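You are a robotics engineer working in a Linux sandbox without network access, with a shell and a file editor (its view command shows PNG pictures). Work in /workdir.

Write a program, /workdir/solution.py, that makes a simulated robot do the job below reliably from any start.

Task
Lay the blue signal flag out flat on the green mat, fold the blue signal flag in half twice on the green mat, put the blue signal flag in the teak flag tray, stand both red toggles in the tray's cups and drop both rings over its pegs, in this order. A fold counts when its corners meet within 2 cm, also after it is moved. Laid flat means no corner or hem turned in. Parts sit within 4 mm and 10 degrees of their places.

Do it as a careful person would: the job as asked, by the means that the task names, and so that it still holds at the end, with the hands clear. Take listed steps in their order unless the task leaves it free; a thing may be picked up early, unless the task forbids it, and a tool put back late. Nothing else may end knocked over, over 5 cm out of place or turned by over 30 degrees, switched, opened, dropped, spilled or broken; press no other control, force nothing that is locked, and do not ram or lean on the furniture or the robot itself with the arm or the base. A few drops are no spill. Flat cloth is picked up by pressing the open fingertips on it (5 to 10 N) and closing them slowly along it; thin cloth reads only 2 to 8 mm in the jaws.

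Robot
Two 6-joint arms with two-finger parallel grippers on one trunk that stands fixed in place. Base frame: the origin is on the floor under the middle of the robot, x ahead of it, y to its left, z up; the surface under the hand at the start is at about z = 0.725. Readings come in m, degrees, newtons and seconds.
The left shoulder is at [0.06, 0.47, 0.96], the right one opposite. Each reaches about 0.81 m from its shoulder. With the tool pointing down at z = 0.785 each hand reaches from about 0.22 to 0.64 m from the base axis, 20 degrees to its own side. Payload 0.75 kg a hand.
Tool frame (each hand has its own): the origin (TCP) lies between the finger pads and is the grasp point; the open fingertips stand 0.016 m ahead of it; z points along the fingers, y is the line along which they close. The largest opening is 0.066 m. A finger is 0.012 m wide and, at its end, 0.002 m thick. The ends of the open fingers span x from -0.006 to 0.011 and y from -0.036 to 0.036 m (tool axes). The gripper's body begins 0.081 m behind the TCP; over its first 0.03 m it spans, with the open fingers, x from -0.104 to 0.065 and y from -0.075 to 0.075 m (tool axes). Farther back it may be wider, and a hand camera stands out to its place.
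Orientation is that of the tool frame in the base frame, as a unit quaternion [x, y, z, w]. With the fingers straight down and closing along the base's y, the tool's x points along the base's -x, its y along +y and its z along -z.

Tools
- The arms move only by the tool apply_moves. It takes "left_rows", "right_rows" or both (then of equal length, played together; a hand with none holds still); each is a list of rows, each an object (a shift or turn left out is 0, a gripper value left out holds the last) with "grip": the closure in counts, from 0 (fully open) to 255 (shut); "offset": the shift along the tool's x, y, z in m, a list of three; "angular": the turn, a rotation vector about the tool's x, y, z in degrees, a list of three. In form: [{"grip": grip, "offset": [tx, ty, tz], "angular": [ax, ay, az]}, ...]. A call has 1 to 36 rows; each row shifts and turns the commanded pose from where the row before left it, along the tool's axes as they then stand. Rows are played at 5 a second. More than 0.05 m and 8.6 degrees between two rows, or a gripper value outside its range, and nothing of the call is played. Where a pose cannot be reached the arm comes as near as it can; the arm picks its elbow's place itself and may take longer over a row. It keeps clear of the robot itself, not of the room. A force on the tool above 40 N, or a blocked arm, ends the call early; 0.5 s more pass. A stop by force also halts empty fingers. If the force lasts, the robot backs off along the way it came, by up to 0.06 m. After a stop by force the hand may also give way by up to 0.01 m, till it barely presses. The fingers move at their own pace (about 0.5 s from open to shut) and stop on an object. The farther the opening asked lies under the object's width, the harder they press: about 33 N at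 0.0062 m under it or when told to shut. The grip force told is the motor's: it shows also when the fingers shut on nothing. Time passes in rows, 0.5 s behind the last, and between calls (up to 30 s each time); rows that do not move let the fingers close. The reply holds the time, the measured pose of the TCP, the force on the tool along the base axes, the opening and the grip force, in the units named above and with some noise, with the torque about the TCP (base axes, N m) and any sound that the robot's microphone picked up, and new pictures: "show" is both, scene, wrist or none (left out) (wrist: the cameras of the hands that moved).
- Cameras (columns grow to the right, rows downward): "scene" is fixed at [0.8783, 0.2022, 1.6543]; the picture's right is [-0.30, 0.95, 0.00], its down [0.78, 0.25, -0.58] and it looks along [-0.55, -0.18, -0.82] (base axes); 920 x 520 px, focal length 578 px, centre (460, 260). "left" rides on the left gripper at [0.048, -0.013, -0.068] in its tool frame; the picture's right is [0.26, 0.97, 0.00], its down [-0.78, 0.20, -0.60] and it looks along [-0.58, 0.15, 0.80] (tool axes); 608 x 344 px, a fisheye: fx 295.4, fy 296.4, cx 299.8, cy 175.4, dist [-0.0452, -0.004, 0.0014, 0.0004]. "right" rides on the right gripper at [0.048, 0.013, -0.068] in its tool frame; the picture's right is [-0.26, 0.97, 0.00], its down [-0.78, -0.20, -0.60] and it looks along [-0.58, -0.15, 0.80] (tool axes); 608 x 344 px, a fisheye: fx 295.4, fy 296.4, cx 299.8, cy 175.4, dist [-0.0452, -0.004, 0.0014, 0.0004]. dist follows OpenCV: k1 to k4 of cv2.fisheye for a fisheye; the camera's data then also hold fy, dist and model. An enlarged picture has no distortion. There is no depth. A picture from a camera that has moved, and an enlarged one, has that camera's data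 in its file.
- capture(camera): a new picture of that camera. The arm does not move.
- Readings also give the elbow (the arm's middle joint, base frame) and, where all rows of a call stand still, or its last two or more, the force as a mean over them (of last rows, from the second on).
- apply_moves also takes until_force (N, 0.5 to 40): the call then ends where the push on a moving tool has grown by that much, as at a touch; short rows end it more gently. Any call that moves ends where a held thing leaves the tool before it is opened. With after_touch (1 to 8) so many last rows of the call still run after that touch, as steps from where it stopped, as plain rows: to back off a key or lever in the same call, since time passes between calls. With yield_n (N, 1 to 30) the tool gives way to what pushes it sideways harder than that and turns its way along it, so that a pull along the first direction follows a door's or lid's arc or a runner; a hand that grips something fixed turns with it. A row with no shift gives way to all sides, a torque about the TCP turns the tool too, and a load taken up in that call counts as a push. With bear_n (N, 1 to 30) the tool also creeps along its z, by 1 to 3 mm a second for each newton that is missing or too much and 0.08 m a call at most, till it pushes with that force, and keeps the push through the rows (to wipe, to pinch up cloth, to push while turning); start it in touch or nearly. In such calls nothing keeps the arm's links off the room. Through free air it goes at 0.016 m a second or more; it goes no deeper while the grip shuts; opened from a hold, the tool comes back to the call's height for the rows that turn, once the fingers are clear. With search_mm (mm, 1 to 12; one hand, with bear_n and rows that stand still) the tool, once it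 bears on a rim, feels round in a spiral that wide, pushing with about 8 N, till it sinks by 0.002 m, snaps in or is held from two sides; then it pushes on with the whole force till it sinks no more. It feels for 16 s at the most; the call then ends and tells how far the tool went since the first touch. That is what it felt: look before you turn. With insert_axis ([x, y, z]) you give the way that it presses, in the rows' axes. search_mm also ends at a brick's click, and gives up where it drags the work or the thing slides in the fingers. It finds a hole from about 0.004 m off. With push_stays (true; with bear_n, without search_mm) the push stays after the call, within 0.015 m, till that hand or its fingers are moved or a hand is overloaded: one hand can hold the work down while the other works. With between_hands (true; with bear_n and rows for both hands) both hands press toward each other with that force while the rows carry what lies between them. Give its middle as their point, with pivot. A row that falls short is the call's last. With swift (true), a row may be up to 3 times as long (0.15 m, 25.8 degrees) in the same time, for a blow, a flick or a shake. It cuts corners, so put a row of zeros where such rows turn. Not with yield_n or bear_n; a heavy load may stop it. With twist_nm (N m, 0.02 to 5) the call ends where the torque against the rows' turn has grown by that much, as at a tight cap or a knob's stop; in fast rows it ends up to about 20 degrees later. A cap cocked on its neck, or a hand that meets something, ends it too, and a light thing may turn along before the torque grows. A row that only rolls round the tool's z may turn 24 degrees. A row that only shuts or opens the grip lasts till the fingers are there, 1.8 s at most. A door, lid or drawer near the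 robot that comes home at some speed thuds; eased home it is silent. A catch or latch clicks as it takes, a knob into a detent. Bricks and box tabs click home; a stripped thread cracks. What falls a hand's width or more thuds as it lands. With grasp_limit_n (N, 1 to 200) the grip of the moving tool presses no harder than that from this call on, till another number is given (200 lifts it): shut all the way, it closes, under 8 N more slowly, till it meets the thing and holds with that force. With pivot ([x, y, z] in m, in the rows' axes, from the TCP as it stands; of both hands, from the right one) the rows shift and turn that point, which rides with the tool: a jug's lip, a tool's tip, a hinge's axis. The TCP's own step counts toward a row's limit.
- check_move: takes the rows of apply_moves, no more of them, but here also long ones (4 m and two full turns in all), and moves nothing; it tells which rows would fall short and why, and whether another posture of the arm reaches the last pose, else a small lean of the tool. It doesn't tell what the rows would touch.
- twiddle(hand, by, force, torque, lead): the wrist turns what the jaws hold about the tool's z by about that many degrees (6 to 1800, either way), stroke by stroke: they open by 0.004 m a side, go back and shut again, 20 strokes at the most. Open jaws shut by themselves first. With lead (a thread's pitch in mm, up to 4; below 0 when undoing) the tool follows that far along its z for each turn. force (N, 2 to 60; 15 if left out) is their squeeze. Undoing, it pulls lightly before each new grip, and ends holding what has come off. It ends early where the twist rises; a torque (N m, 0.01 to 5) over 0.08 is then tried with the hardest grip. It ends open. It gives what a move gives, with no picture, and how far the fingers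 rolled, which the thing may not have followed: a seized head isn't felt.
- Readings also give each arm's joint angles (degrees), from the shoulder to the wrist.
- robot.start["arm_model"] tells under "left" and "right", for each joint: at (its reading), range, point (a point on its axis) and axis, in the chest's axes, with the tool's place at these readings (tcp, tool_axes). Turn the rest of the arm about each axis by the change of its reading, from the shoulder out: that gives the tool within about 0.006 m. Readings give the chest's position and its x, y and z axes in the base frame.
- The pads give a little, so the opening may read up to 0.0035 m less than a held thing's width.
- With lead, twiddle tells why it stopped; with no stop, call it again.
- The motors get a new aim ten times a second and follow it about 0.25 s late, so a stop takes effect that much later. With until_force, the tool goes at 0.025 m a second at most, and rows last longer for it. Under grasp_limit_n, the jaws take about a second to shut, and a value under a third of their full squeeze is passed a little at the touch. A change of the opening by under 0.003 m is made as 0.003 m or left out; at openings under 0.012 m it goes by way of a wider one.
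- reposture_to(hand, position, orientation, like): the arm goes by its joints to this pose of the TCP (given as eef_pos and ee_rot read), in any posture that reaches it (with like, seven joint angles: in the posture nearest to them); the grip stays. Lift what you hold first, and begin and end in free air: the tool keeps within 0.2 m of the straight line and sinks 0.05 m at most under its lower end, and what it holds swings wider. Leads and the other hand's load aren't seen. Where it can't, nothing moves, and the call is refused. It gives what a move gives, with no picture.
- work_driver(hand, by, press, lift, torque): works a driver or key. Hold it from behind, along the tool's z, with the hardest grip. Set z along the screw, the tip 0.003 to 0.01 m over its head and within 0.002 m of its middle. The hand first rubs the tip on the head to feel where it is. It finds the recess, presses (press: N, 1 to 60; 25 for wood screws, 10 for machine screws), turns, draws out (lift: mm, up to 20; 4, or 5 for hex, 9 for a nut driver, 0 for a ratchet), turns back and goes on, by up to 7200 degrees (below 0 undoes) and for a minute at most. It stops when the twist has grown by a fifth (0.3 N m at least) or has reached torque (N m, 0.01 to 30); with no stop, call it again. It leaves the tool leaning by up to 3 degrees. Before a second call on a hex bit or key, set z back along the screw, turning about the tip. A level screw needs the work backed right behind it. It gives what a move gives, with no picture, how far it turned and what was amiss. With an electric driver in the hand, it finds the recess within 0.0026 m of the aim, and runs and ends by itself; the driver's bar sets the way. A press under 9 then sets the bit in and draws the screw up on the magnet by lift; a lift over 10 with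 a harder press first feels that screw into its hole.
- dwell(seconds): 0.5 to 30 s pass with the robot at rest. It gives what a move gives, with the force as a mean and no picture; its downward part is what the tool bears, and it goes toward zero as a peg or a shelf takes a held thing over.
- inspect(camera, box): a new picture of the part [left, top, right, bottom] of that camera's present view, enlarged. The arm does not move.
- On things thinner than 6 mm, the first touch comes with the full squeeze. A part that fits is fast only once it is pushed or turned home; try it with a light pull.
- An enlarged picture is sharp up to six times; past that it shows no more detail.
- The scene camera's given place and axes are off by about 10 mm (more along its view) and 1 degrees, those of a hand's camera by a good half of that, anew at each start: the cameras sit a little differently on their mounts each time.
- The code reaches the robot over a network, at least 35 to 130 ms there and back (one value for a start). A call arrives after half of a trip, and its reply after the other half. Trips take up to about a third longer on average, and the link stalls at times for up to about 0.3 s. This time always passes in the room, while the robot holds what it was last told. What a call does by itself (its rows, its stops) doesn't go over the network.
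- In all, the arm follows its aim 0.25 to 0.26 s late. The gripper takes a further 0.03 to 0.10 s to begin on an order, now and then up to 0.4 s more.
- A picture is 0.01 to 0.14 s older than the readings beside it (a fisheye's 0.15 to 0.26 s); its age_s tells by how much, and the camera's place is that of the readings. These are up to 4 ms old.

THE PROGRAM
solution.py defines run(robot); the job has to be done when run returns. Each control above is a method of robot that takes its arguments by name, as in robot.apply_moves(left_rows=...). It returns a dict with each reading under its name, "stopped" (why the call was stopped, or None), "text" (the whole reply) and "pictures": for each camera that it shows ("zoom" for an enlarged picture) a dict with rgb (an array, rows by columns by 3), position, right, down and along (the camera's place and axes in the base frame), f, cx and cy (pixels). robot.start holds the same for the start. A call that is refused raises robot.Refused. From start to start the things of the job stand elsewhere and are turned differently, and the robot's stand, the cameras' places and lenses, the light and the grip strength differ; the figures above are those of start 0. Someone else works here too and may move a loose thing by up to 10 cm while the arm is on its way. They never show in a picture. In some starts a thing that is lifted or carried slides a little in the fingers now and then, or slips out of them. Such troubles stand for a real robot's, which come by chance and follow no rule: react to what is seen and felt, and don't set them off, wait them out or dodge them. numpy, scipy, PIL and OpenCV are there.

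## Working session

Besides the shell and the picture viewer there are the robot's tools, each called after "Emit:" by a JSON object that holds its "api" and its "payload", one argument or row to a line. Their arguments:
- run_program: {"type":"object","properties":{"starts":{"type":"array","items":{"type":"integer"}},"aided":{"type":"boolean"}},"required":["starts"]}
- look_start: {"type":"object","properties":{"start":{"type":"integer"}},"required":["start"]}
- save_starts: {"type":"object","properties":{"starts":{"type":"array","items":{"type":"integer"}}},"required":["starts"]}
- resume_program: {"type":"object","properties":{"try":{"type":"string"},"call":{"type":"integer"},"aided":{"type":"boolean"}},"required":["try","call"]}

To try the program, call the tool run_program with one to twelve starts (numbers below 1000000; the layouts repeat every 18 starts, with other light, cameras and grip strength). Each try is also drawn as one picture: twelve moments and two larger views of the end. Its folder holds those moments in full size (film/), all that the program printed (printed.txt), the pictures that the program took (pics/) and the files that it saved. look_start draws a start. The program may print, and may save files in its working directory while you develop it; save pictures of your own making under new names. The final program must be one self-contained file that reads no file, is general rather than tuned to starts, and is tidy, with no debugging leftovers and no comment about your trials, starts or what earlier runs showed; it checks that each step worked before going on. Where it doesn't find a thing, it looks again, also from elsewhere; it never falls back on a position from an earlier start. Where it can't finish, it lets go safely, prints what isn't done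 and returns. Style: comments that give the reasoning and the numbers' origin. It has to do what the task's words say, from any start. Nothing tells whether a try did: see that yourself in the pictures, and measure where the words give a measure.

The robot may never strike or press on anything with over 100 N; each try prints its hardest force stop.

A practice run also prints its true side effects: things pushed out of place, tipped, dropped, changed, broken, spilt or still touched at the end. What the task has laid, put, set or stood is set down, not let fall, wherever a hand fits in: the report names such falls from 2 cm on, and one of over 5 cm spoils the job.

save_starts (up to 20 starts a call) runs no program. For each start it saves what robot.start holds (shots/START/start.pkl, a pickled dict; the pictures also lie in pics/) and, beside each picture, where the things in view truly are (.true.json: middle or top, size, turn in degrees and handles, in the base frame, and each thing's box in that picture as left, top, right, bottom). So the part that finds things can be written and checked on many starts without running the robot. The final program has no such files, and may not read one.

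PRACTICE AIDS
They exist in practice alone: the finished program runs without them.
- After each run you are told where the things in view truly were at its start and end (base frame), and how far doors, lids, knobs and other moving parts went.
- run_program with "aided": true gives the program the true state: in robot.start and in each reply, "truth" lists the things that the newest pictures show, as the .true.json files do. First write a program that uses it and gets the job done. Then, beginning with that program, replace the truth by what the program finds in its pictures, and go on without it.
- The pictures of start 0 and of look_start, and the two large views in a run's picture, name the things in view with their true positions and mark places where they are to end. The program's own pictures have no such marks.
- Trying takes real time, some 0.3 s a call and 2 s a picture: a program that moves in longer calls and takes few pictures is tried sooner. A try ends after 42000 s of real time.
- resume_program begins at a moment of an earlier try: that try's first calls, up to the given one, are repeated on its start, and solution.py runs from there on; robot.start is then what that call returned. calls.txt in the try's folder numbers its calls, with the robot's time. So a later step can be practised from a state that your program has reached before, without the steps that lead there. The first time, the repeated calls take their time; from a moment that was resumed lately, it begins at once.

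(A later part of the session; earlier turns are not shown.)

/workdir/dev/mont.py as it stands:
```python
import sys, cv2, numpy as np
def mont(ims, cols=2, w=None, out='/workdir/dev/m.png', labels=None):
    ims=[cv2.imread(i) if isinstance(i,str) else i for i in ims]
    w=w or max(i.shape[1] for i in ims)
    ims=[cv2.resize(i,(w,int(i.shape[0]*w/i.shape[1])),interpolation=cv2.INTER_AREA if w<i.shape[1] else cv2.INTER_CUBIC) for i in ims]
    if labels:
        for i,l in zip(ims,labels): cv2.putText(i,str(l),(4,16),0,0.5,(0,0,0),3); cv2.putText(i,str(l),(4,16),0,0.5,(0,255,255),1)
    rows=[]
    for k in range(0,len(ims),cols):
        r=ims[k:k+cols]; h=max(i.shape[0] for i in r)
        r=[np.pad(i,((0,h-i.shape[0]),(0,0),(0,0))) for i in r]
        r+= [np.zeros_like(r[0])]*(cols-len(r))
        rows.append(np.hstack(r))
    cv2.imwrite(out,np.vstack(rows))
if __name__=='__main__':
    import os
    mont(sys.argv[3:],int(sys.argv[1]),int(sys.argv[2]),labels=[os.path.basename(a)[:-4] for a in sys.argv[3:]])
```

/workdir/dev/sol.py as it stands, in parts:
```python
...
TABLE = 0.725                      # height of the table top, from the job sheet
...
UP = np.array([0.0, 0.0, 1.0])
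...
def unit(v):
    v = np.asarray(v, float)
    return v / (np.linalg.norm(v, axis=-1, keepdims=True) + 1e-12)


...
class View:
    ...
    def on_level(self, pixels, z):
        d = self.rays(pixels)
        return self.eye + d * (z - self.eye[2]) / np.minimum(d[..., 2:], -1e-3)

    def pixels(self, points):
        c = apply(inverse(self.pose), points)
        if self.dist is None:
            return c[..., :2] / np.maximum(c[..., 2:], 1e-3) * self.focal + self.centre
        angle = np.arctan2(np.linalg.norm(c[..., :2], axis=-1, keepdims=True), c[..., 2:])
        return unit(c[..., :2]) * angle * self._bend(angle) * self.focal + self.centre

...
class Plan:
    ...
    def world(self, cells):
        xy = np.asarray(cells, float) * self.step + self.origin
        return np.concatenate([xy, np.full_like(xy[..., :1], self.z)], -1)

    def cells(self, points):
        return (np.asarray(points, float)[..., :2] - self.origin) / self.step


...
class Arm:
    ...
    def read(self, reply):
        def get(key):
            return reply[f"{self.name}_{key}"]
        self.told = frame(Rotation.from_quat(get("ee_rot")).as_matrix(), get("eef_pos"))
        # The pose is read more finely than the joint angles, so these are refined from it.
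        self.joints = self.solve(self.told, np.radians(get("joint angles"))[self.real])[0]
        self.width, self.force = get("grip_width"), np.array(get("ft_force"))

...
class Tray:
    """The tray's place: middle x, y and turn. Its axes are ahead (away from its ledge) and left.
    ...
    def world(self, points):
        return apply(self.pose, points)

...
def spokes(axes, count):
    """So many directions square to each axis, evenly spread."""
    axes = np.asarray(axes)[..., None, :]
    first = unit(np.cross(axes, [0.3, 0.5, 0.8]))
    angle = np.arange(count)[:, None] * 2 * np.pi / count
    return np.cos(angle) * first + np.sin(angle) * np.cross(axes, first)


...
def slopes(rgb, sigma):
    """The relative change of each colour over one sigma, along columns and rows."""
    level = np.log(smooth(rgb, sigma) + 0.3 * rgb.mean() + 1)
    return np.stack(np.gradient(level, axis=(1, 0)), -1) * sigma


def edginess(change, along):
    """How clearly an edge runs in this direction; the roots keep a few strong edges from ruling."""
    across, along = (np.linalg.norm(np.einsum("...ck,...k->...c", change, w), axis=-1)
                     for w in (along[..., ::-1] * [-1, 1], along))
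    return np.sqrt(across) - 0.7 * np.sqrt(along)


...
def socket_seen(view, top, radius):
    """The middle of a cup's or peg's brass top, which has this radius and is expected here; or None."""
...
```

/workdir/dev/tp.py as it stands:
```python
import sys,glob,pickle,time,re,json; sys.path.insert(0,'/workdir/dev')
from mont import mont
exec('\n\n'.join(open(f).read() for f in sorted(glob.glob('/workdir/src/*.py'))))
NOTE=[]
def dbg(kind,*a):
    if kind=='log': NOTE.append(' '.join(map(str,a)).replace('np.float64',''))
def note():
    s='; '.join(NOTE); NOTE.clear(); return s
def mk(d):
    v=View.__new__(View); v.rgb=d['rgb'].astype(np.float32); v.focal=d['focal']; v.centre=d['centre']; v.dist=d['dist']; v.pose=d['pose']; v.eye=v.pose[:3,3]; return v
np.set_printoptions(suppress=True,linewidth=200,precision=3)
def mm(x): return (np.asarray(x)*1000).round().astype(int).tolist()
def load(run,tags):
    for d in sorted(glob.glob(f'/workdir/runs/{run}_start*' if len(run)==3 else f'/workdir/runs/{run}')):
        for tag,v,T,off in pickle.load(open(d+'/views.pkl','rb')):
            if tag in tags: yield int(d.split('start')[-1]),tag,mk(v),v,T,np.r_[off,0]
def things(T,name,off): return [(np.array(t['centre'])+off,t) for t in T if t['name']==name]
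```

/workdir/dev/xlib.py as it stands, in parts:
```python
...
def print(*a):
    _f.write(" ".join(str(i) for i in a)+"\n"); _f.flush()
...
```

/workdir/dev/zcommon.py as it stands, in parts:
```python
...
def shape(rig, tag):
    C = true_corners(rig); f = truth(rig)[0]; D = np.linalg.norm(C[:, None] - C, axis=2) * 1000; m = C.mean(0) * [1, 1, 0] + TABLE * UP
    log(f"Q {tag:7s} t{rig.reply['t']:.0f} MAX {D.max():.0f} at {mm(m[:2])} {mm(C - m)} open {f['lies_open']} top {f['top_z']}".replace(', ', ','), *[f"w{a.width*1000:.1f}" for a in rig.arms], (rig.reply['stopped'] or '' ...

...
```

Emit:
{"api": "run_program", "payload": {
  "starts": [216,217,221,230],
  "aided": true
}}

```text
start 216: the program ran to its end; ended at 255 s after 222 calls; force stops 0; side effects: none; picture: runs/043_start216/film.png
truly, at the start (base frame, m): blue signal flag middle [0.416, 0.02, 0.732], its own corners [[0.277, 0.141, 0.725], [0.268, -0.113, 0.736], [0.568, -0.105, 0.725], [0.572, 0.09, 0.727]], 63% lying open; green mat top [0.415, 0.005, 0.725], turned -90.0 degrees; teak flag tray inside top [0.408, -0.359, 0.731], turned -66.0 degrees; teak flag tray middle [0.385, -0.369, 0.741], turned -66.0 degrees; flag toggle middle [0.268, 0.445, 0.747], turned 27.0 degrees; halyard ring middle [0.282, 0.4, 0.735], turned -65.0 degrees; flag toggle middle [0.329, 0.341, 0.756], turned -42.0 degrees; halyard ring middle [0.374, 0.336, 0.737], turned -177.0 degrees; toggle board middle [0.314, 0.325, 0.733], turned -98.0 degrees
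truly, at the end (base frame, m): blue signal flag middle [0.539, 0.021, 0.732], its own corners [[0.403, 0.146, 0.725], [0.398, -0.119, 0.728], [0.695, -0.088, 0.725], [0.695, 0.078, 0.726]], 62% lying open; green mat top [0.415, 0.005, 0.725], turned -90.0 degrees; teak flag tray inside top [0.422, -0.359, 0.731], turned -65.0 degrees; teak flag tray middle [0.399, -0.369, 0.741], turned -65.0 degrees; flag toggle middle [0.251, -0.333, 0.757], turned -65.0 degrees; halyard ring middle [0.305, -0.446, 0.738], turned -31.0 degrees; flag toggle middle [0.277, -0.388, 0.757], turned -115.0 degrees; halyard ring middle [0.329, -0.503, 0.738], turned 151.0 degrees; toggle board middle [0.316, 0.328, 0.733], turned -97.0 degrees

start 217: the program ran to its end; ended at 300 s after 236 calls; force stops 0; side effects: none; picture: runs/043_start217/film.png
truly, at the start (base frame, m): blue signal flag middle [0.466, -0.03, 0.732], its own corners [[0.327, 0.091, 0.725], [0.318, -0.163, 0.736], [0.618, -0.155, 0.725], [0.622, 0.04, 0.727]], 63% lying open; green mat top [0.465, -0.045, 0.725], turned -90.0 degrees; teak flag tray inside top [0.512, -0.373, 0.731], turned -96.0 degrees; teak flag tray middle [0.487, -0.371, 0.741], turned -96.0 degrees; flag toggle middle [0.302, 0.32, 0.734], turned 84.0 degrees; halyard ring middle [0.382, 0.382, 0.728], turned -20.0 degrees; flag toggle middle [0.498, 0.3, 0.734], turned -92.0 degrees; halyard ring middle [0.351, 0.215, 0.737], turned 100.0 degrees; toggle board middle [0.394, 0.277, 0.733], turned -94.0 degrees
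truly, at the end (base frame, m): blue signal flag middle [0.554, -0.028, 0.731], its own corners [[0.415, 0.092, 0.725], [0.41, -0.168, 0.734], [0.709, -0.148, 0.725], [0.709, 0.034, 0.728]], 62% lying open; green mat top [0.465, -0.045, 0.725], turned -90.0 degrees; teak flag tray inside top [0.512, -0.372, 0.731], turned -96.0 degrees; teak flag tray middle [0.487, -0.369, 0.741], turned -96.0 degrees; flag toggle middle [0.373, -0.32, 0.757], turned 126.0 degrees; halyard ring middle [0.364, -0.386, 0.738], turned -54.0 degrees; flag toggle middle [0.38, -0.261, 0.757], turned 77.0 degrees; halyard ring middle [0.357, -0.446, 0.738], turned 94.0 degrees; toggle board middle [0.394, 0.276, 0.733], turned -95.0 degrees

start 221: the program ran to its end; ended at 373 s after 295 calls; force stops 0; side effects: none; picture: runs/043_start221/film.png
truly, at the start (base frame, m): blue signal flag middle [0.416, -0.03, 0.732], its own corners [[0.277, 0.091, 0.725], [0.268, -0.163, 0.736], [0.568, -0.155, 0.725], [0.572, 0.04, 0.727]], 63% lying open; green mat top [0.415, -0.045, 0.725], turned -90.0 degrees; teak flag tray inside top [0.41, -0.312, 0.731], turned -85.0 degrees; teak flag tray middle [0.385, -0.314, 0.741], turned -85.0 degrees; flag toggle middle [0.276, 0.396, 0.747], turned 141.0 degrees; halyard ring middle [0.334, 0.378, 0.728], turned -102.0 degrees; flag toggle middle [0.368, 0.281, 0.756], turned 175.0 degrees; halyard ring middle [0.416, 0.356, 0.734], turned -18.0 degrees; toggle board middle [0.35, 0.285, 0.733], turned -90.0 degrees
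truly, at the end (base frame, m): blue signal flag middle [0.544, -0.031, 0.732], its own corners [[0.404, 0.097, 0.725], [0.402, -0.174, 0.735], [0.701, -0.152, 0.725], [0.696, 0.038, 0.727]], 65% lying open; green mat top [0.415, -0.045, 0.725], turned -90.0 degrees; teak flag tray inside top [0.412, -0.312, 0.731], turned -85.0 degrees; teak flag tray middle [0.387, -0.314, 0.741], turned -85.0 degrees; flag toggle middle [0.265, -0.289, 0.757], turned -96.0 degrees; halyard ring middle [0.274, -0.414, 0.738], turned -104.0 degrees; flag toggle middle [0.261, -0.228, 0.757], turned -146.0 degrees; halyard ring middle [0.269, -0.354, 0.738], turned 28.0 degrees; toggle board middle [0.349, 0.285, 0.733], turned -90.0 degrees

start 230: the program ran to its end; ended at 502 s after 378 calls; force stops 0; side effects: none; picture: runs/043_start230/film.png
truly, at the start (base frame, m): blue signal flag middle [0.466, -0.08, 0.732], its own corners [[0.327, 0.041, 0.725], [0.318, -0.213, 0.736], [0.618, -0.205, 0.725], [0.622, -0.01, 0.727]], 63% lying open; green mat top [0.465, -0.095, 0.725], turned -90.0 degrees; teak flag tray inside top [0.493, -0.411, 0.731], turned -72.0 degrees; teak flag tray middle [0.469, -0.418, 0.741], turned -72.0 degrees; flag toggle middle [0.437, 0.36, 0.747], turned -60.0 degrees; halyard ring middle [0.351, 0.316, 0.728], turned 21.0 degrees; flag toggle middle [0.305, 0.219, 0.734], turned 82.0 degrees; halyard ring middle [0.39, 0.246, 0.741], turned 167.0 degrees; toggle board middle [0.4, 0.235, 0.733], turned -90.0 degrees
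truly, at the end (base frame, m): blue signal flag middle [0.551, -0.076, 0.731], its own corners [[0.411, 0.044, 0.725], [0.41, -0.216, 0.738], [0.708, -0.193, 0.725], [0.705, -0.011, 0.727]], 63% lying open; green mat top [0.465, -0.095, 0.725], turned -90.0 degrees; teak flag tray inside top [0.49, -0.41, 0.731], turned -73.0 degrees; teak flag tray middle [0.466, -0.417, 0.741], turned -73.0 degrees; flag toggle middle [0.342, -0.419, 0.757], turned -16.0 degrees; halyard ring middle [0.36, -0.481, 0.738], turned 26.0 degrees; flag toggle middle [0.325, -0.362, 0.757], turned 162.0 degrees; halyard ring middle [0.379, -0.54, 0.738], turned 108.0 degrees; toggle board middle [0.4, 0.235, 0.733], turned -90.0 degrees
```

```bash
cd /workdir; for s in 216 217 221 230; do echo $s; grep -E "READY|TOGGLES|RINGS|DONE|TROUBLE|STOP|UNREACH" runs/043_start$s/log.txt | tr '\n' ';'; echo; done; grep -v " fit \|socket \[" runs/043_start230/log.txt | cut -c1-120 | head -150
```

```text
216
READY 21.1;TOGGLES 137.5;RINGS 253.0;DONE 255.1;
217
READY 21.6;TOGGLES 178.6;RINGS 298.0;DONE 299.9;
221
READY 22.2;TOGGLES 257.6;RINGS 371.2;DONE 372.8;
230
READY 20.5;TOGGLES 386.0;RINGS 499.6;DONE 502.1;
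   V outer [-2, -3] [-1, -1] [-1, 3] [-1, 4]
   V exact [-4, -1] [1, -1] [0, 1] [11, 31]
READY 20.5
   V tray t23 [468, -416] 18.3 err [0, 0] 0.3
   P seatz t24 NONE 
   P seatz t24 NONE 
   P lookz t29 toggle [302, 220, 8] tilt 89 err [-2.  -1.5 -1.5] toggle tilt 90
   P hoverz t33 toggle [303, 220, 7] tilt 89 err [-1.4 -1.5 -2. ] toggle tilt 90
   G grasp    t36 l off [ 2.  -0.5  1.9] rot 0.7 F [-2.   2.4  2. ] 
   A shut     t38 l [309.1 218.7   3.4] w16.6 F [-1.4  2.3  1.1] 
   P heldz t41 toggle [306, 7, 29] tilt 89 err [-2.5 -0.7  0.3] toggle tilt 88
   A carried  t41 l [310.5   1.4  23.8] w16.6 F [-3.5  5.5  1.1] 
   G down     t44 l off [-1.9  0.4  2.7] rot 0.2 F [-2.3  4.1  7.3] 
   P lookz t52 toggle [309, -1, 12] tilt 83 err [-1.  -2.   2.9] toggle tilt 90
   P hoverz t57 toggle [310, -1, 10] tilt 87 err [-0.3 -2.2  1.5] toggle tilt 90
   G grasp    t60 r off [-0.5  0.9 -0.8] rot 0.5 F [-3.8 -4.8  1.6] 
   A shut     t62 r [317.4  -7.5   2.5] w16.6 F [-0.9 -3.6  2.8] 
   P heldz t68 toggle [307, -1, 44] tilt 6 err [-0.6 -0.3  0.1] toggle tilt 176
   A carried  t68 r [304.    4.5  53.9] w16.6 F [ 3.6  3.2 -2.1] 
   G down     t71 r off [-0.7  1.   2.5] rot 0.5 F [-2.4 -2.6  1.8] 
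   P lookz t78 toggle [307, 0, 25] tilt 0 err [-0.7 -2.   2.6] toggle tilt 180
   P hoverz t81 toggle [307, 1, 25] tilt 0 err [-1.2 -1.7  3. ] toggle tilt 180
   G grasp    t84 r off [-0.7  0.2 -0.5] rot 0.3 F [0.3 1.8 2.4] 
   A shut     t86 r [307.9   0.4  30.1] w16.6 F [-0.7 -1.   4.1] 
   P heldz t90 toggle [365, -413, 64] tilt 1 err [ 3.2 -2.6 -1. ] toggle tilt 179
   A carried  t90 r [ 366.  -413.    70.9] w16.6 F [ 4.   0.5 -1.7] 
   socket off [-1, 0, 0] held [1, 0, 23] 0
   G mouth    t94 r off [-0.6 -0.2  1.4] rot 0.4 F [ 0.3 -0.9  2.4] 
   G in       t94 r off [ 3.   0.8 -0.4] rot 0.6 F [-4.3 -2.3 19. ] 
   G mouth    t98 r off [-1.1  0.1  1.1] rot 0.4 F [1.4 0.4 2. ] 
   G in       t99 r off [ 2.8  1.  -0.8] rot 0.9 F [-0.9  0.9 13.6] 
   G mouth    t102 r off [1.3 0.1 2.8] rot 0.1 F [-2.4 -0.7  1.4] 
   G in       t103 r off [ 4.   0.7 -1.7] rot 1.2 F [ 1.3  2.3 14.7] 
   P heldz t107 toggle [310, -7, 30] tilt 14 err [ 0.9  0.4 -2.9] toggle tilt 170
   A carried  t107 r [309.3  -7.   44.8] w16.6 F [-3.4 -6.4  0.9] 
   G down     t111 r off [4.  2.6 7.5] rot 1.2 F [-3.3 -4.7  0.9] 
   V tray t118 [465, -417] 18.5 err [0, 0] 0.5
   P seatz t119 NONE 
   P seatz t119 NONE 
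   P lookz t124 toggle [434, 363, 22] tilt 1 err [-2.4  0.3 -0.3] toggle tilt 0
   P hoverz t126 toggle [434, 363, 22] tilt 0 err [-2.5  0.3  0.1] toggle tilt 0
   G grasp    t130 l off [-1.7  1.  -0.5] rot 0.4 F [ 0.2 -0.4  1.6] 
   A shut     t131 l [433.6 363.4  27.6] w16.6 F [ 1.7 -0.2  7.2] 
   P heldz t135 toggle [308, 8, 37] tilt 3 err [-0.7 -1.  -1.8] toggle tilt 1
   A carried  t135 l [307.4   8.2  44.7] w16.5 F [-2.3  5.7  1.3] 
   G down     t138 l off [-0.3 -0.7 -0.2] rot 0.3 F [-2.9  6.2  0.7] 
   P lookz t146 toggle [310, -2, 25] tilt 1 err [-1.2 -1.7  2.7] toggle tilt 0
   P hoverz t149 toggle [309, -2, 24] tilt 0 err [-1.6 -1.6  2.1] toggle tilt 0
   G grasp    t151 r off [ 1.5  0.3 13.4] rot 0.4 F [ 0.5  2.9 12. ] 
   P lookz t156 toggle [315, -20, 25] tilt 0 err [-0.8 -1.6  3.1] toggle tilt 180
   P hoverz t160 toggle [315, -20, 24] tilt 1 err [-1.2 -1.5  2.2] toggle tilt 180
   G grasp    t163 r off [ 2.2  4.8 13.6] rot 1.4 F [-3.4 -5.6 18.5] 
   P lookz t168 toggle [311, -1, 24] tilt 1 err [-0.4 -1.5  1.8] toggle tilt 0
   P hoverz t172 toggle [310, -1, 25] tilt 0 err [-1.  -1.4  2.7] toggle tilt 0
   G grasp    t174 r off [-0.8  1.  12.8] rot 0.5 F [-2.4 -1.  12.6] 
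   P lookz t179 toggle [311, -1, 25] tilt 0 err [-0.5 -1.7  2.8] toggle tilt 0
   P hoverz t182 toggle [310, -1, 25] tilt 0 err [-0.6 -1.5  2.7] toggle tilt 0
   G grasp    t185 r off [ 3.8  4.9 12.1] rot 1.5 F [-0.6 -2.4 14.3] 
   P lookz t189 toggle [311, -1, 25] tilt 0 err [-0.  -1.5  2.6] toggle tilt 0
   P hoverz t193 toggle [310, -1, 26] tilt 0 err [-1.2 -1.2  3.6] toggle tilt 0
   G grasp    t196 r off [-0.8  0.1 12. ] rot 0.2 F [-1.   0.1 10.4] 
   P lookz t201 toggle [310, -1, 25] tilt 0 err [-0.6 -1.6  2.8] toggle tilt 0
   P hoverz t205 toggle [310, -1, 25] tilt 0 err [-1.1 -1.1  3.5] toggle tilt 0
   G grasp    t208 r off [ 1.5  6.4 12.2] rot 1.9 F [-2.1  1.2 18.2] 
   P lookz t213 toggle [311, -1, 25] tilt 0 err [-0.1 -1.7  2.7] toggle tilt 0
   P hoverz t219 toggle [311, 0, 25] tilt 1 err [ 0.4 -0.8  3.3] toggle tilt 0
   G grasp    t222 r off [ 0.1  5.3 12.2] rot 1.2 F [-2.4 -1.9 20.9] 
   P lookz t229 toggle [311, -1, 25] tilt 1 err [-0.3 -1.6  2.8] toggle tilt 0
   P hoverz t236 toggle [311, 0, 25] tilt 1 err [ 0.4 -0.8  3.4] toggle tilt 0
   G grasp    t239 r off [ 1.2  6.3 11.7] rot 1.6 F [ 0.2  2.6 13. ] 
   P lookz t246 toggle [312, 2, 25] tilt 0 err [-1.1 -1.6  2.9] toggle tilt 0
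   P hoverz t251 toggle [311, 2, 25] tilt 0 err [-2.  -1.1  3.5] toggle tilt 0
   G grasp    t254 r off [ 1.3  4.2 11.6] rot 1.1 F [-1.9  0.  14.7] 
   P lookz t260 toggle [312, 2, 25] tilt 0 err [-0.9 -1.6  2.9] toggle tilt 0
   V tray t264 [465, -417] 18.5 err [0, 0] 0.5
   P seatz t266 NONE 
   P seatz t266 NONE 
   P lookz t272 toggle [312, 1, 25] tilt 0 err [-1.1 -2.   2.9] toggle tilt 0
   P hoverz t277 toggle [312, 3, 25] tilt 0 err [-1.4 -0.4  3.2] toggle tilt 0
   G grasp    t280 r off [1.5 0.7 0.4] rot 0.1 F [-3.1 -6.1  0.8] 
   A shut     t282 r [315.8   3.5  33.2] w16.6 F [-2.7 -3.5  0.9] 
   P heldz t285 toggle [364, -407, 64] tilt 1 err [ 2.7 -2.9 -0.4] toggle tilt 2
   A carried  t285 r [ 365.8 -406.8   75.2] w16.6 F [ 3.8  0.6 -2.2] 
   socket off [-1, 0, 0] held [2, 0, 28] 0
   G mouth    t289 r off [ 0.1 -0.3  1.7] rot 0.5 F [1.  0.1 2. ] 
   G in       t290 r off [-0.2  0.9 -6.5] rot 0.3 F [ 0.7 -0.2  2.3] 
   G seat     t291 r off [0.  1.3 2.4] rot 0.6 F [-1.1 -1.3 12.9] 
   V tray t297 [465, -416] 18.4 err [0, 0] 0.4
   P seatz t299 toggle [344, -420, 34] tilt 1 err [ 3.1 -1.7  2. ] toggle tilt 0
   P seatz t299 NONE 
   P lookz t304 toggle [323, -53, 13] tilt 90 err [-0.5 -1.8  3.5] toggle tilt 90
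   P hoverz t308 toggle [323, -53, 11] tilt 87 err [-0.1 -1.1  1.7] toggle tilt 90
   G grasp    t311 r off [ 0.9 -2.8 -0.9] rot 0.5 F [-3.2 -5.3  2.8] 
   A shut     t313 r [324.1 -51.2   4.7] w16.6 F [-2.3 -1.9  1.9] 
   P heldz t319 toggle [307, -1, 33] tilt 88 err [-1.6 -1.1  0.7] toggle tilt 89
   A carried  t319 r [308.8  -1.2  28.3] w16.6 F [1.1 0.3 2.5] 
   G down     t322 r off [-0.1 -2.2 -0.2] rot 0.8 F [-0.5  1.6  7.2] 
   P lookz t329 toggle [309, -5, 12] tilt 84 err [-1.4 -2.   3.1] toggle tilt 90
   P hoverz t335 toggle [309, -5, 11] tilt 88 err [-1.1 -1.9  1.7] toggle tilt 90
   G grasp    t338 r off [1.  2.8 2.1] rot 0.8 F [-3.4 -4.4  2.7] 
   A shut     t340 r [319.5  -8.    5.3] w16.7 F [-2.9 -3.   2.8] 
   P heldz t346 toggle [304, 0, 41] tilt 7 err [-1.1  1.5 -0.8] toggle tilt 4
   A carried  t346 r [302.9   0.6  53.1] w16.7 F [ 3.7  4.1 -4.2] 
   G down     t349 r off [1.8 1.5 2.3] rot 0.9 F [0.6 0.3 1.5] 
   P lookz t356 toggle [313, -1, 25] tilt 1 err [-0.3 -1.9  2.9] toggle tilt 0
   P hoverz t360 toggle [312, -1, 25] tilt 0 err [-1.  -1.7  3.2] toggle tilt 0
   G grasp    t363 r off [ 1.9 -0.3  1. ] rot 0.3 F [ 0.  -0.1  1.1] 
   A shut     t365 r [315.9  -1.2  32.8] w16.7 F [-1.5 -4.6  1.4] 
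   P heldz t368 toggle [344, -359, 67] tilt 1 err [ 3.1 -2.5  0.5] toggle tilt 1
   A carried  t368 r [ 347.8 -358.    75.4] w16.6 F [ 3.9  2.2 -2.7] 
   socket off [0, 0, 0] held [4, 0, 25] 1
   G mouth    t372 r off [1.9 1.2 3.2] rot 0.5 F [ 0.2 -0.2  2.3] 
   G in       t373 r off [3.1 1.4 1.7] rot 1.0 F [-5.  -1.5 24.9] 
   G mouth    t376 r off [-0.8 -1.3  0.7] rot 0.2 F [-3.6  1.4  3.6] 
   G in       t377 r off [ 0.7  0.2 -5.7] rot 0.2 F [ 1.7 -0.8  2.8] 
   G seat     t378 r off [1.2 0.4 2.5] rot 0.2 F [-3.5 -2.3 20.3] 
   V tray t384 [466, -417] 18.5 err [0, 0] 0.5
   P seatz t386 toggle [345, -421, 33] tilt 1 err [ 2.8 -2.4  1.4] toggle tilt 0
   P seatz t386 toggle [326, -365, 35] tilt 1 err [ 2.3 -2.   2.8] toggle tilt 0
TOGGLES 386.0
   V tray t389 [466, -417] 18.5 err [0, 0] 0.5
   P seatz t390 NONE 
   P seatz t390 NONE 
   P lookz t395 ring [387, 247, 15] tilt 18 err [-2.3 -1.2 -1. ] d ring tilt 18
   P hoverz t398 ring [387, 247, 16] tilt 18 err [-2.4 -1.1  0.1] d ring tilt 18
   G grasp    t402 l off [-1.9  1.2 -1.3] rot 0.4 F [-3.7  2.1  1.3] 
   A shut     t404 l [386.7 247.2  10.8] w28.2 F [-3.4  1.7  1.6] 
   P heldz t406 ring [311, 3, 22] tilt 1 err [-1.9 -1.3  0.4] d ring tilt 1
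   A carried  t406 l [311.4   1.8  17.5] w28.2 F [-1.2  3.8  2. ] 
   G down     t409 l off [ 0.1 -0.2  0.7] rot 0.4 F [ 2.4 -2.5 11.7] 
   P lookz t418 ring [312, -1, 4] tilt 1 err [-0.2 -1.   1.2] d ring tilt 0
   P hoverz t422 ring [311, -1, 5] tilt 1 err [-1.1 -1.2  1.5] d ring tilt 0
   G grasp    t425 r off [-0.8 -0.5 -0.5] rot 0.3 F [0.4 1.2 2. ] 
   A shut     t427 r [311.8   0.1   0.4] w28.9 F [-0.4 -0.7  6.4] 
   P heldz t431 ring [405, -532, 61] tilt 1 err [ 3.8 -2.4 -0.3] d ring tilt 1
   A carried  t431 r [ 406.4 -531.5   56. ] w28.9 F [-3.4  0.6  2.1] 
   socket off [-2, 0, 0] held [2, 0, 11] 1
   G mouth    t435 r off [-1.4  1.5  1.7] rot 0.7 F [-3.1  0.4  2.3] 
   G in       t436 r off [-2.  -0.2 -5.6] rot 0.2 F [ 1.8 -0.9  2.9] 
   G seat     t437 r off [-1.4 -0.6  0.8] rot 0.5 F [0.3 1.2 4.8] 
   V tray t443 [465, -415] 18.0 err [0, 0] 1.0
   P seatz t444 ring [381, -540, 13] tilt 2 err [ 3.4 -2.5  0.3] d ring tilt 0
   P seatz t444 NONE 
   P lookz t449 ring [348, 318, 4] tilt 0 err [-2.2 -0.5  0.6] d ring tilt 0
   P hoverz t454 ring [347, 318, 4] tilt 0 err [-2.7 -0.2  0.5] d ring tilt 0
   G grasp    t457 l off [-1.1  0.8 -0.7] rot 0.5 F [1.2 0.2 1.6] 
   A shut     t459 l [346.  316.7  -0.7] w28.3 F [-0.5 -0.1  8.2] 
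   P heldz t462 ring [310, 1, 22] tilt 1 err [-2.2 -0.8  0.4] d ring tilt 1
   A carried  t462 l [309.9  -0.7  18.6] w28.3 F [-2.6  3.8  2.3] 
   G down     t465 l off [ 2.5 -1.   1.4] rot 0.7 F [0.2 0.5 2.1] 
```

```bash
cd /workdir; for s in 216 217 221; do echo $s; grep -E "socket off|G mouth|G in|G seat|seatz.*(toggle|ring)|G grasp.*off.* 1[0-9]\.[0-9]\]|hoverz.*NONE|lookz.*NONE" runs/043_start$s/log.txt | cut -c1-100| awk '!/seatz/ || !seen[$5 $4]++' ; done; grep -h -B1 "seatz" runs/043_start*/log.txt | grep fit | sort | uniq -c | sort -k2 | cut -c1-50 | awk '{printf "%s ", $0} END {print ""}' | tr -s ' ' | cut -c1-1500
```

```text
216
   socket off [0, 1, 0] held [5, 0, 25] 1
   G mouth    t73 r off [ 1.7 -0.2  2.7] rot 0.4 F [-3.3  0.   1.7] 
   G in       t74 r off [ 2.   0.  -2.4] rot 0.4 F [-0.9 -0.3 18.7] 
   G mouth    t77 r off [-1.  -0.3 -0.1] rot 0.4 F [-0.2 -0.5  1.9] 
   G in       t78 r off [ 0.8  0.5 -5.5] rot 0.3 F [0.3 1.2 2.3] 
   G seat     t79 r off [0.8 0.7 1.5] rot 0.3 F [ 0.9 -0.2  2.4] 
   P seatz t85 toggle [287, -388, 34] tilt 0 err [ 3.5 -1.1  2.1] toggle tilt 0
   socket off [-1, 2, 0] held [5, 0, 26] 1
   G mouth    t125 r off [-0.1  1.5  2.1] rot 0.2 F [ 0.9 -0.9  3.1] 
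   G in       t126 r off [ 0.1  0.9 -3.4] rot 0.3 F [0.6 0.8 2.6] 
   G mouth    t129 r off [-0.6 -0.5  0.9] rot 0.8 F [0.9 0.8 2.1] 
   G in       t130 r off [-0.1  0.  -5.2] rot 0.4 F [0.9 0.8 2.2] 
   G seat     t131 r off [0.2 0.9 2.4] rot 0.9 F [-2.3 -3.5 17.9] 
   P seatz t138 toggle [286, -388, 34] tilt 0 err [ 3.8 -0.9  2.1] toggle tilt 0
   P seatz t138 toggle [260, -333, 35] tilt 1 err [ 3.7 -1.6  3.1] toggle tilt 0
   P hoverz t150 NONE 
   socket off [-1, 2, 0] held [1, 0, 11] 0
   G mouth    t193 r off [0.2 0.2 1.6] rot 0.3 F [ 2.1 -0.2  1.7] 
   G in       t193 r off [-1.4  0.3 -7.1] rot 0.4 F [-1.6  0.6  1.4] 
   G seat     t194 r off [-0.7 -1.1  1. ] rot 0.3 F [-2.4  0.1  2.7] 
   P seatz t201 ring [339, -502, 13] tilt 1 err [ 5.2 -0.8  0.2] d ring tilt 0
   socket off [-1, 3, 0] held [4, 0, 14] 1
   G mouth    t245 r off [0.5 0.4 1.5] rot 0.3 F [ 0.1 -0.4  2.9] 
   G in       t245 r off [ 1.6 -0.4 -5.2] rot 0.4 F [1.5 0.  1.8] 
   G seat     t246 r off [ 1.   0.6 -0.2] rot 0.4 F [-1.6 -2.9  6.8] 
   P seatz t253 ring [340, -502, 13] tilt 1 err [ 5.4 -0.7 -0.4] d ring tilt 0
   P seatz t253 ring [315, -446, 13] tilt 2 err [ 4.9 -1.4  0.2] d ring tilt 0
217
   socket off [0, 2, 0] held [1, 0, 23] 1
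   G mouth    t92 r off [ 0.2 -0.4  2. ] rot 0.1 F [ 1.4 -0.6  2.2] 
   G in       t93 r off [-0.1 -0.4 -5.3] rot 0.1 F [1.4 0.3 2.2] 
   G seat     t94 r off [-0.1 -0.   2.3] rot 0.3 F [-0.8 -1.1 11.8] 
   P seatz t101 toggle [370, -324, 34] tilt 0 err [ 1.8 -0.9  1.5] toggle tilt 180
   socket off [0, 2, 0] held [6, 0, 25] 1
   G mouth    t170 r off [-0.2  1.1  2.5] rot 0.7 F [1.3 0.1 1.7] 
   G in       t171 r off [ 0.  -0.6 -6.3] rot 0.3 F [-0.8 -0.4  1.3] 
   G seat     t172 r off [0.9 0.1 2.9] rot 0.3 F [-2.2 -0.8 11.6] 
   P seatz t179 toggle [377, -264, 34] tilt 1 err [ 1.8 -0.8  1.8] toggle tilt 0
   G grasp    t194 l off [ 2.5 -2.3  6.1] rot 0.9 F [-3.1  2.9 13.9] 
   socket off [0, 3, 0] held [5, 0, 14] 1
   G mouth    t236 r off [0.6 0.3 2.5] rot 0.2 F [-4.4 -0.2  1.4] 
   G in       t238 r off [-0.7 -0.5 -6. ] rot 0.6 F [ 1.3 -0.3  2.3] 
   G seat     t239 r off [-1.9 -0.2  0.5] rot 0.5 F [-3.2 -1.9  9.1] 
   P seatz t245 ring [357, -448, 14] tilt 1 err [ 2.1 -1.2  0.7] d ring tilt 0
   socket off [0, 2, 0] held [2, 0, 12] 1
   G mouth    t289 r off [1.3 0.4 1.9] rot 0.3 F [-2.5 -0.9  1.1] 
   G in       t290 r off [-1.5 -0.1 -6.4] rot 0.2 F [1.9 0.2 2.1] 
   G seat     t291 r off [-2.4  0.   0.9] rot 0.3 F [-2.2 -1.   6.5] 
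   P seatz t298 ring [356, -446, 14] tilt 1 err [ 2.4 -0.9  0.7] d ring tilt 0
   P seatz t298 ring [362, -386, 14] tilt 1 err [ 1.6 -1.   1. ] d ring tilt 0
221
   socket off None held [2, -1, 24] 1
   G grasp    t117 r off [ 3.3  7.1 13. ] rot 1.5 F [ 4.3  7.7 16.8] 
   G grasp    t128 r off [ 5.4  6.5 13.9] rot 2.1 F [ 3.   4.6 20.1] 
   G grasp    t140 r off [ 1.7  6.8 13.4] rot 1.8 F [-3.5 -3.7 17.8] 
   socket off [0, 1, 0] held [2, 0, 23] 0
   G mouth    t166 r off [2.3 0.4 2.7] rot 0.2 F [ 0.2 -0.7  1.8] 
   G in       t167 r off [4.2 3.3 0.7] rot 1.3 F [ 0.2 -6.8 22.8] 
   G mouth    t170 r off [-1.6 -1.   1.7] rot 0.3 F [-2.9 -2.6  2. ] 
   G in       t171 r off [ 0.7 -0.  -4.9] rot 0.4 F [-2.1 -2.   1.9] 
   G seat     t172 r off [1.6 0.4 1.3] rot 0.3 F [-0.1 -1.4 12.5] 
   P seatz t179 toggle [269, -289, 35] tilt 1 err [0.2 0.3 2.8] toggle tilt 0
   socket off [-1, 0, 0] held [4, 0, 25] 0
   G mouth    t248 r off [-1.  -0.4  2.1] rot 0.2 F [1.  0.5 2.3] 
   G in       t249 r off [ 0.   1.  -5.4] rot 0.2 F [-2.9 -3.7  1.6] 
   G seat     t250 r off [0.6 1.8 3.3] rot 0.6 F [ 0.3 -2.3 18.3] 
   P seatz t258 toggle [270, -289, 35] tilt 1 err [-0.6 -0.3  2.9] toggle tilt 0
   P seatz t258 toggle [266, -228, 35] tilt 1 err [ 0.3 -0.4  3.3] toggle tilt 180
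   socket off [0, 1, 0] held [2, 0, 12] 1
   G mouth    t307 r off [ 0.9 -0.   2.3] rot 0.4 F [0.2 0.6 1.9] 
   G in       t308 r off [-0.8 -0.7 -6.9] rot 0.3 F [-1.1 -0.3  2.2] 
   G seat     t309 r off [-1.4 -1.   1.1] rot 0.7 F [-9.1 -3.  25.7] 
   P seatz t316 ring [279, -415, 14] tilt 1 err [ 0.3 -1.1  1.1] d ring tilt 0
   socket off [0, 2, 0] held [2, -1, 12] 0
   G mouth    t362 r off [1.1 0.7 2.9] rot 0.3 F [ 1.  -0.4  1.4] 
   G in       t363 r off [-0.8  0.2 -5.5] rot 0.5 F [1.1 0.7 3.3] 
   G seat     t364 r off [-1.9 -0.7  1. ] rot 0.6 F [-3.9 -1.8 15.1] 
   P seatz t371 ring [278, -415, 15] tilt 1 err [ 0.2 -0.8  1.5] d ring tilt 0
   P seatz t371 ring [273, -355, 15] tilt 2 err [-0.1 -0.6  2.1] d ring tilt 0
 1 ring fit [0.08, 0.08] 3 ring fit [0.09, 0.08] 2 ring fit [0.09, 0.09] 2 ring fit [0.1, 0.07] 4 ring fit [0.1, 0.08] 5 ring fit [0.31, 0.31] 3 ring fit [0.32, 0.32] 2 ring fit [0.34, 0.34] 1 ring fit [0.35, 0.35] 1 ring fit [0.36, 0.36] 1 toggle fit [0.26, 0.25] 1 toggle fit [0.27, 0.24] 1 toggle fit [0.28, 0.23] 1 toggle fit [0.28, 0.26] 1 toggle fit [0.29, 0.25] 1 toggle fit [0.29, 0.26] 1 toggle fit [0.3, 0.25] 1 toggle fit [0.31, 0.25] 1 toggle fit [0.31, 0.26] 1 toggle fit [0.31, 0.27] 2 toggle fit [0.31, 0.28] 1 toggle fit [0.32, 0.25] 1 toggle fit [0.32, 0.27] 1 toggle fit [0.33, 0.25] 1 toggle fit [0.35, 0.26] 1 toggle fit [0.35, 0.31] 3 toggle fit [0.36, 0.36] 1 toggle fit [0.37, 0.28] 3 toggle fit [0.37, 0.37] 1 toggle fit [0.38, 0.37] 2 toggle fit [0.38, 0.38] 1 toggle fit [0.39, 0.39] 1 toggle fit [0.4, 0.39] 1 toggle fit [0.42, 0.42] 
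```

View /workdir/runs/043_start221/film.png

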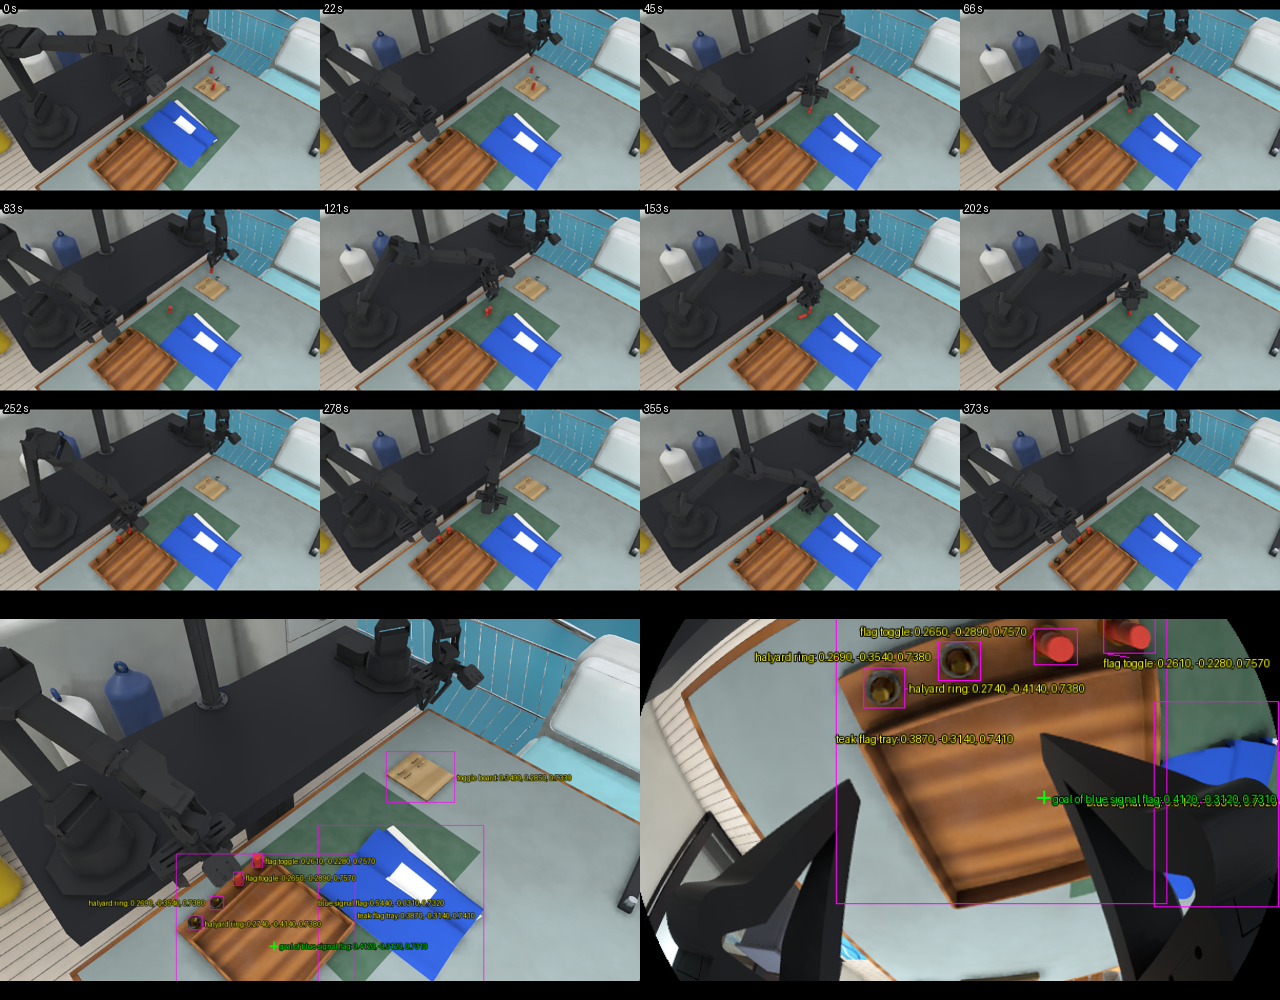

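```bash
cd /workdir; grep -n "socket" runs/043_start221/log.txt | head -4; ls runs/043_start221/*socketz* runs/043_start230/*socketz*; grep -n -B6 -A8 "hoverz t150" runs/043_start216/log.txt | cut -c1-110; ls runs/043_start216/ | grep -E "^s(2[5-9]|3[0-9])"| tr '\n' ' '; python3 dev/mont.py 4 400 $(ls runs/043_start221/*socketz* | head -2) $(ls runs/043_start230/*socketz* | head -2) $(ls runs/043_start216/*hoverz* | sed -n 5,6p) $(ls runs/043_start230/*heldz* | sed -n 1,2p)
```

```text
28:   socket [-9.4 -0.1  0.1]
29:   socket off None held [2, -1, 24] 1
78:   socket [-8.4 -0.1  0.1]
79:   socket off [0, 1, 0] held [2, 0, 23] 0
runs/043_start221/s15_socketzr.jpg
runs/043_start221/s41_socketzr.jpg
runs/043_start221/s59_socketzr.jpg
runs/043_start221/s75_socketzr.jpg
runs/043_start221/s88_socketzr.jpg
runs/043_start230/s101_socketzr.jpg
runs/043_start230/s114_socketzr.jpg
runs/043_start230/s19_socketzr.jpg
runs/043_start230/s67_socketzr.jpg
runs/043_start230/s85_socketzr.jpg
77-   P seatz t142 NONE 
78-   ring fit [0.09, 0.09]
79-   P seatz t142 NONE 
80-   ring fit [0.28, 0.28, 0.28]
81-   P lookz t146 ring [378, 338, 12] tilt 1 err [-0.8  0.2 -0.3] d ring tilt 0
82-   ring fit [0.05, 0.04]
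83:   P hoverz t150 NONE 
84-   ring fit [0.28, 0.28, 0.28]
85-   P lookz t156 ring [323, 306, 12] tilt 1 err [-0.8 -0.3  0.1] d ring tilt 0
86-   ring fit [0.31, 0.31]
87-   P hoverz t159 ring [323, 307, 12] tilt 0 err [-0.9  0.3  0.1] d ring tilt 0
88-   G grasp    t162 l off [-2.7  2.5 -0.9] rot 0.8 F [-5.1  1.9  4.3] 
89-   A shut     t164 l [324.8 307.3   8. ] w29.0 F [-4.7  2.7  4.2] 
90-   ring fit [0.32, 0.32]
91-   P heldz t167 ring [312, 4, 20] tilt 1 err [ 0.4  0.3 -0.5] d ring tilt 1
s25_lookr.jpg s26_lookzr.jpg s27_hoverzr.jpg s28_heldzr.jpg s29_socketzr.jpg s30_trayr.jpg s31_seatzr.jpg s32_seatzr.jpg s33_trayr.jpg s34_seatzr.jpg s35_seatzr.jpg s36_zones.jpg s37_lookl.jpg s38_lookzl.jpg s39_hoverzl.jpg 
```

View /workdir/dev/m.png

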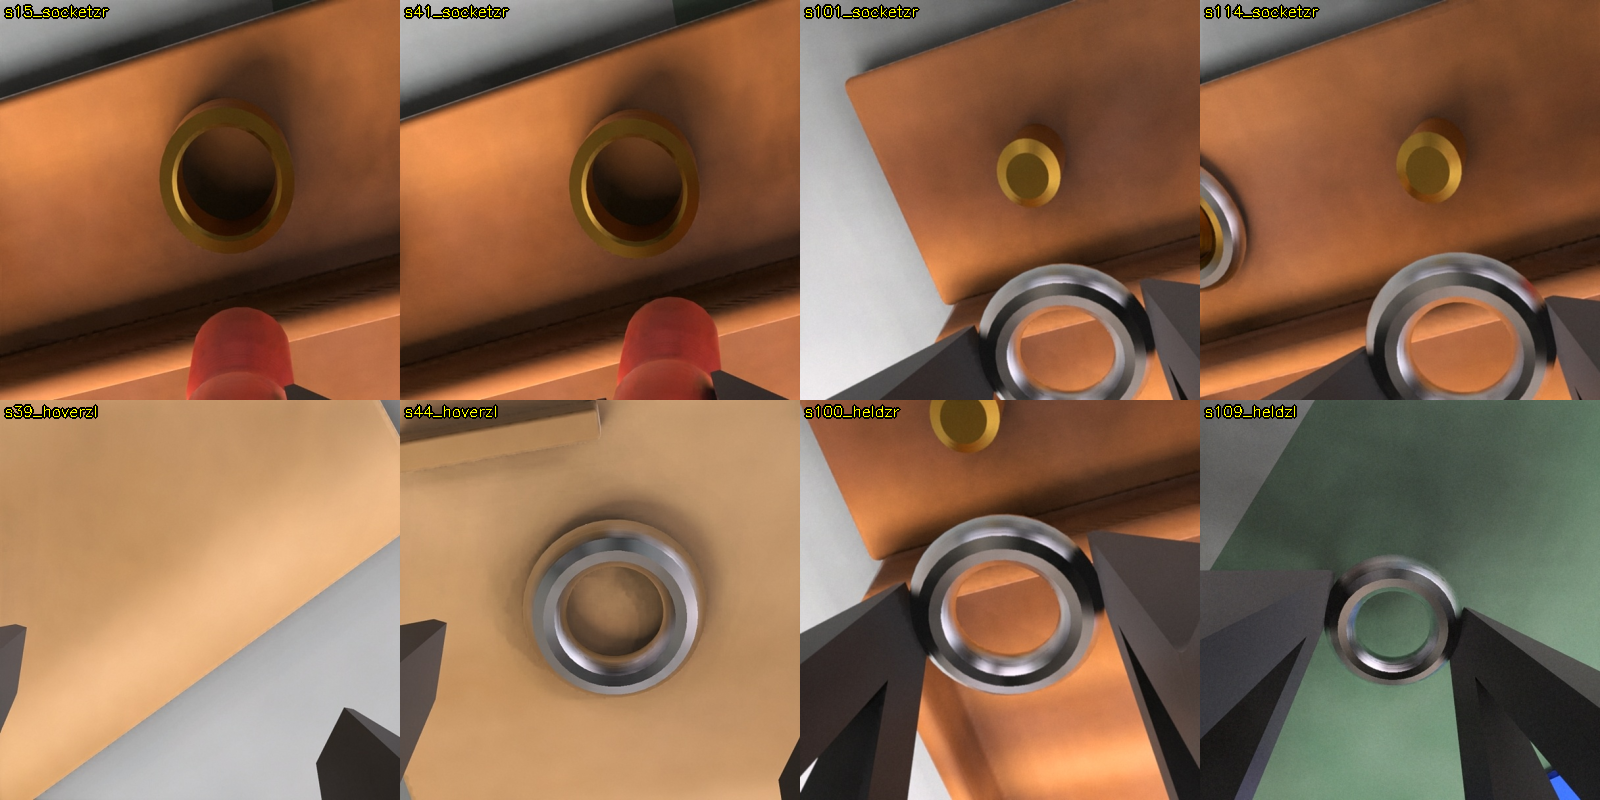

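```bash
cd /workdir; cat > /tmp/d.py <<'EOF'
exec(open('/workdir/dev/tp.py').read())
P={0:[],1:[]}
for run in ('040','043'):
  for s,tag,v,d,T,off in load(run,('socketz',)):
    t=things(T,'teak flag tray',off)[0]; tray=Tray([*t[0][:2],np.radians(t[1]['yaw']+90)])
    c=v.on_level(np.array(v.rgb.shape[1::-1])/2,TABLE+0.025); S=tray.world(np.vstack([Tray.CUPS,Tray.PEGS])); i=np.argmin(np.linalg.norm(S-c,axis=1)); peg=int(i>1)
    top=socket_seen(v,S[i]-UP*0.002*peg,0.006 if peg else 0.013); note()
    if top is None: continue
    ch=slopes(v.rgb,1.5); r=np.arange(0.002,0.016,0.0001); prof=[]
    for rr in r:
        px=v.pixels(top+rr*spokes(UP,60)); cells=px.round().astype(int); prof.append(edginess(ch[cells[:,1],cells[:,0]],unit(np.gradient(px,axis=0))).mean())
    P[peg].append(prof)
for k in P:
    m=np.mean(P[k],0); print(k,len(P[k]),[(round(r[i]*1000,1),round(m[i],2)) for i in range(1,len(m)-1) if m[i]>m[i-1] and m[i]>m[i+1] and m[i]>0.08])
EOF
python3 /tmp/d.py | sed 's/np.float..//g'
```

```text
0 21 [((9.8), (0.35)), ((10.8), (0.3)), ((13.2), (0.3))]
1 20 [((3.8), (0.16)), ((6.1), (0.3))]
```

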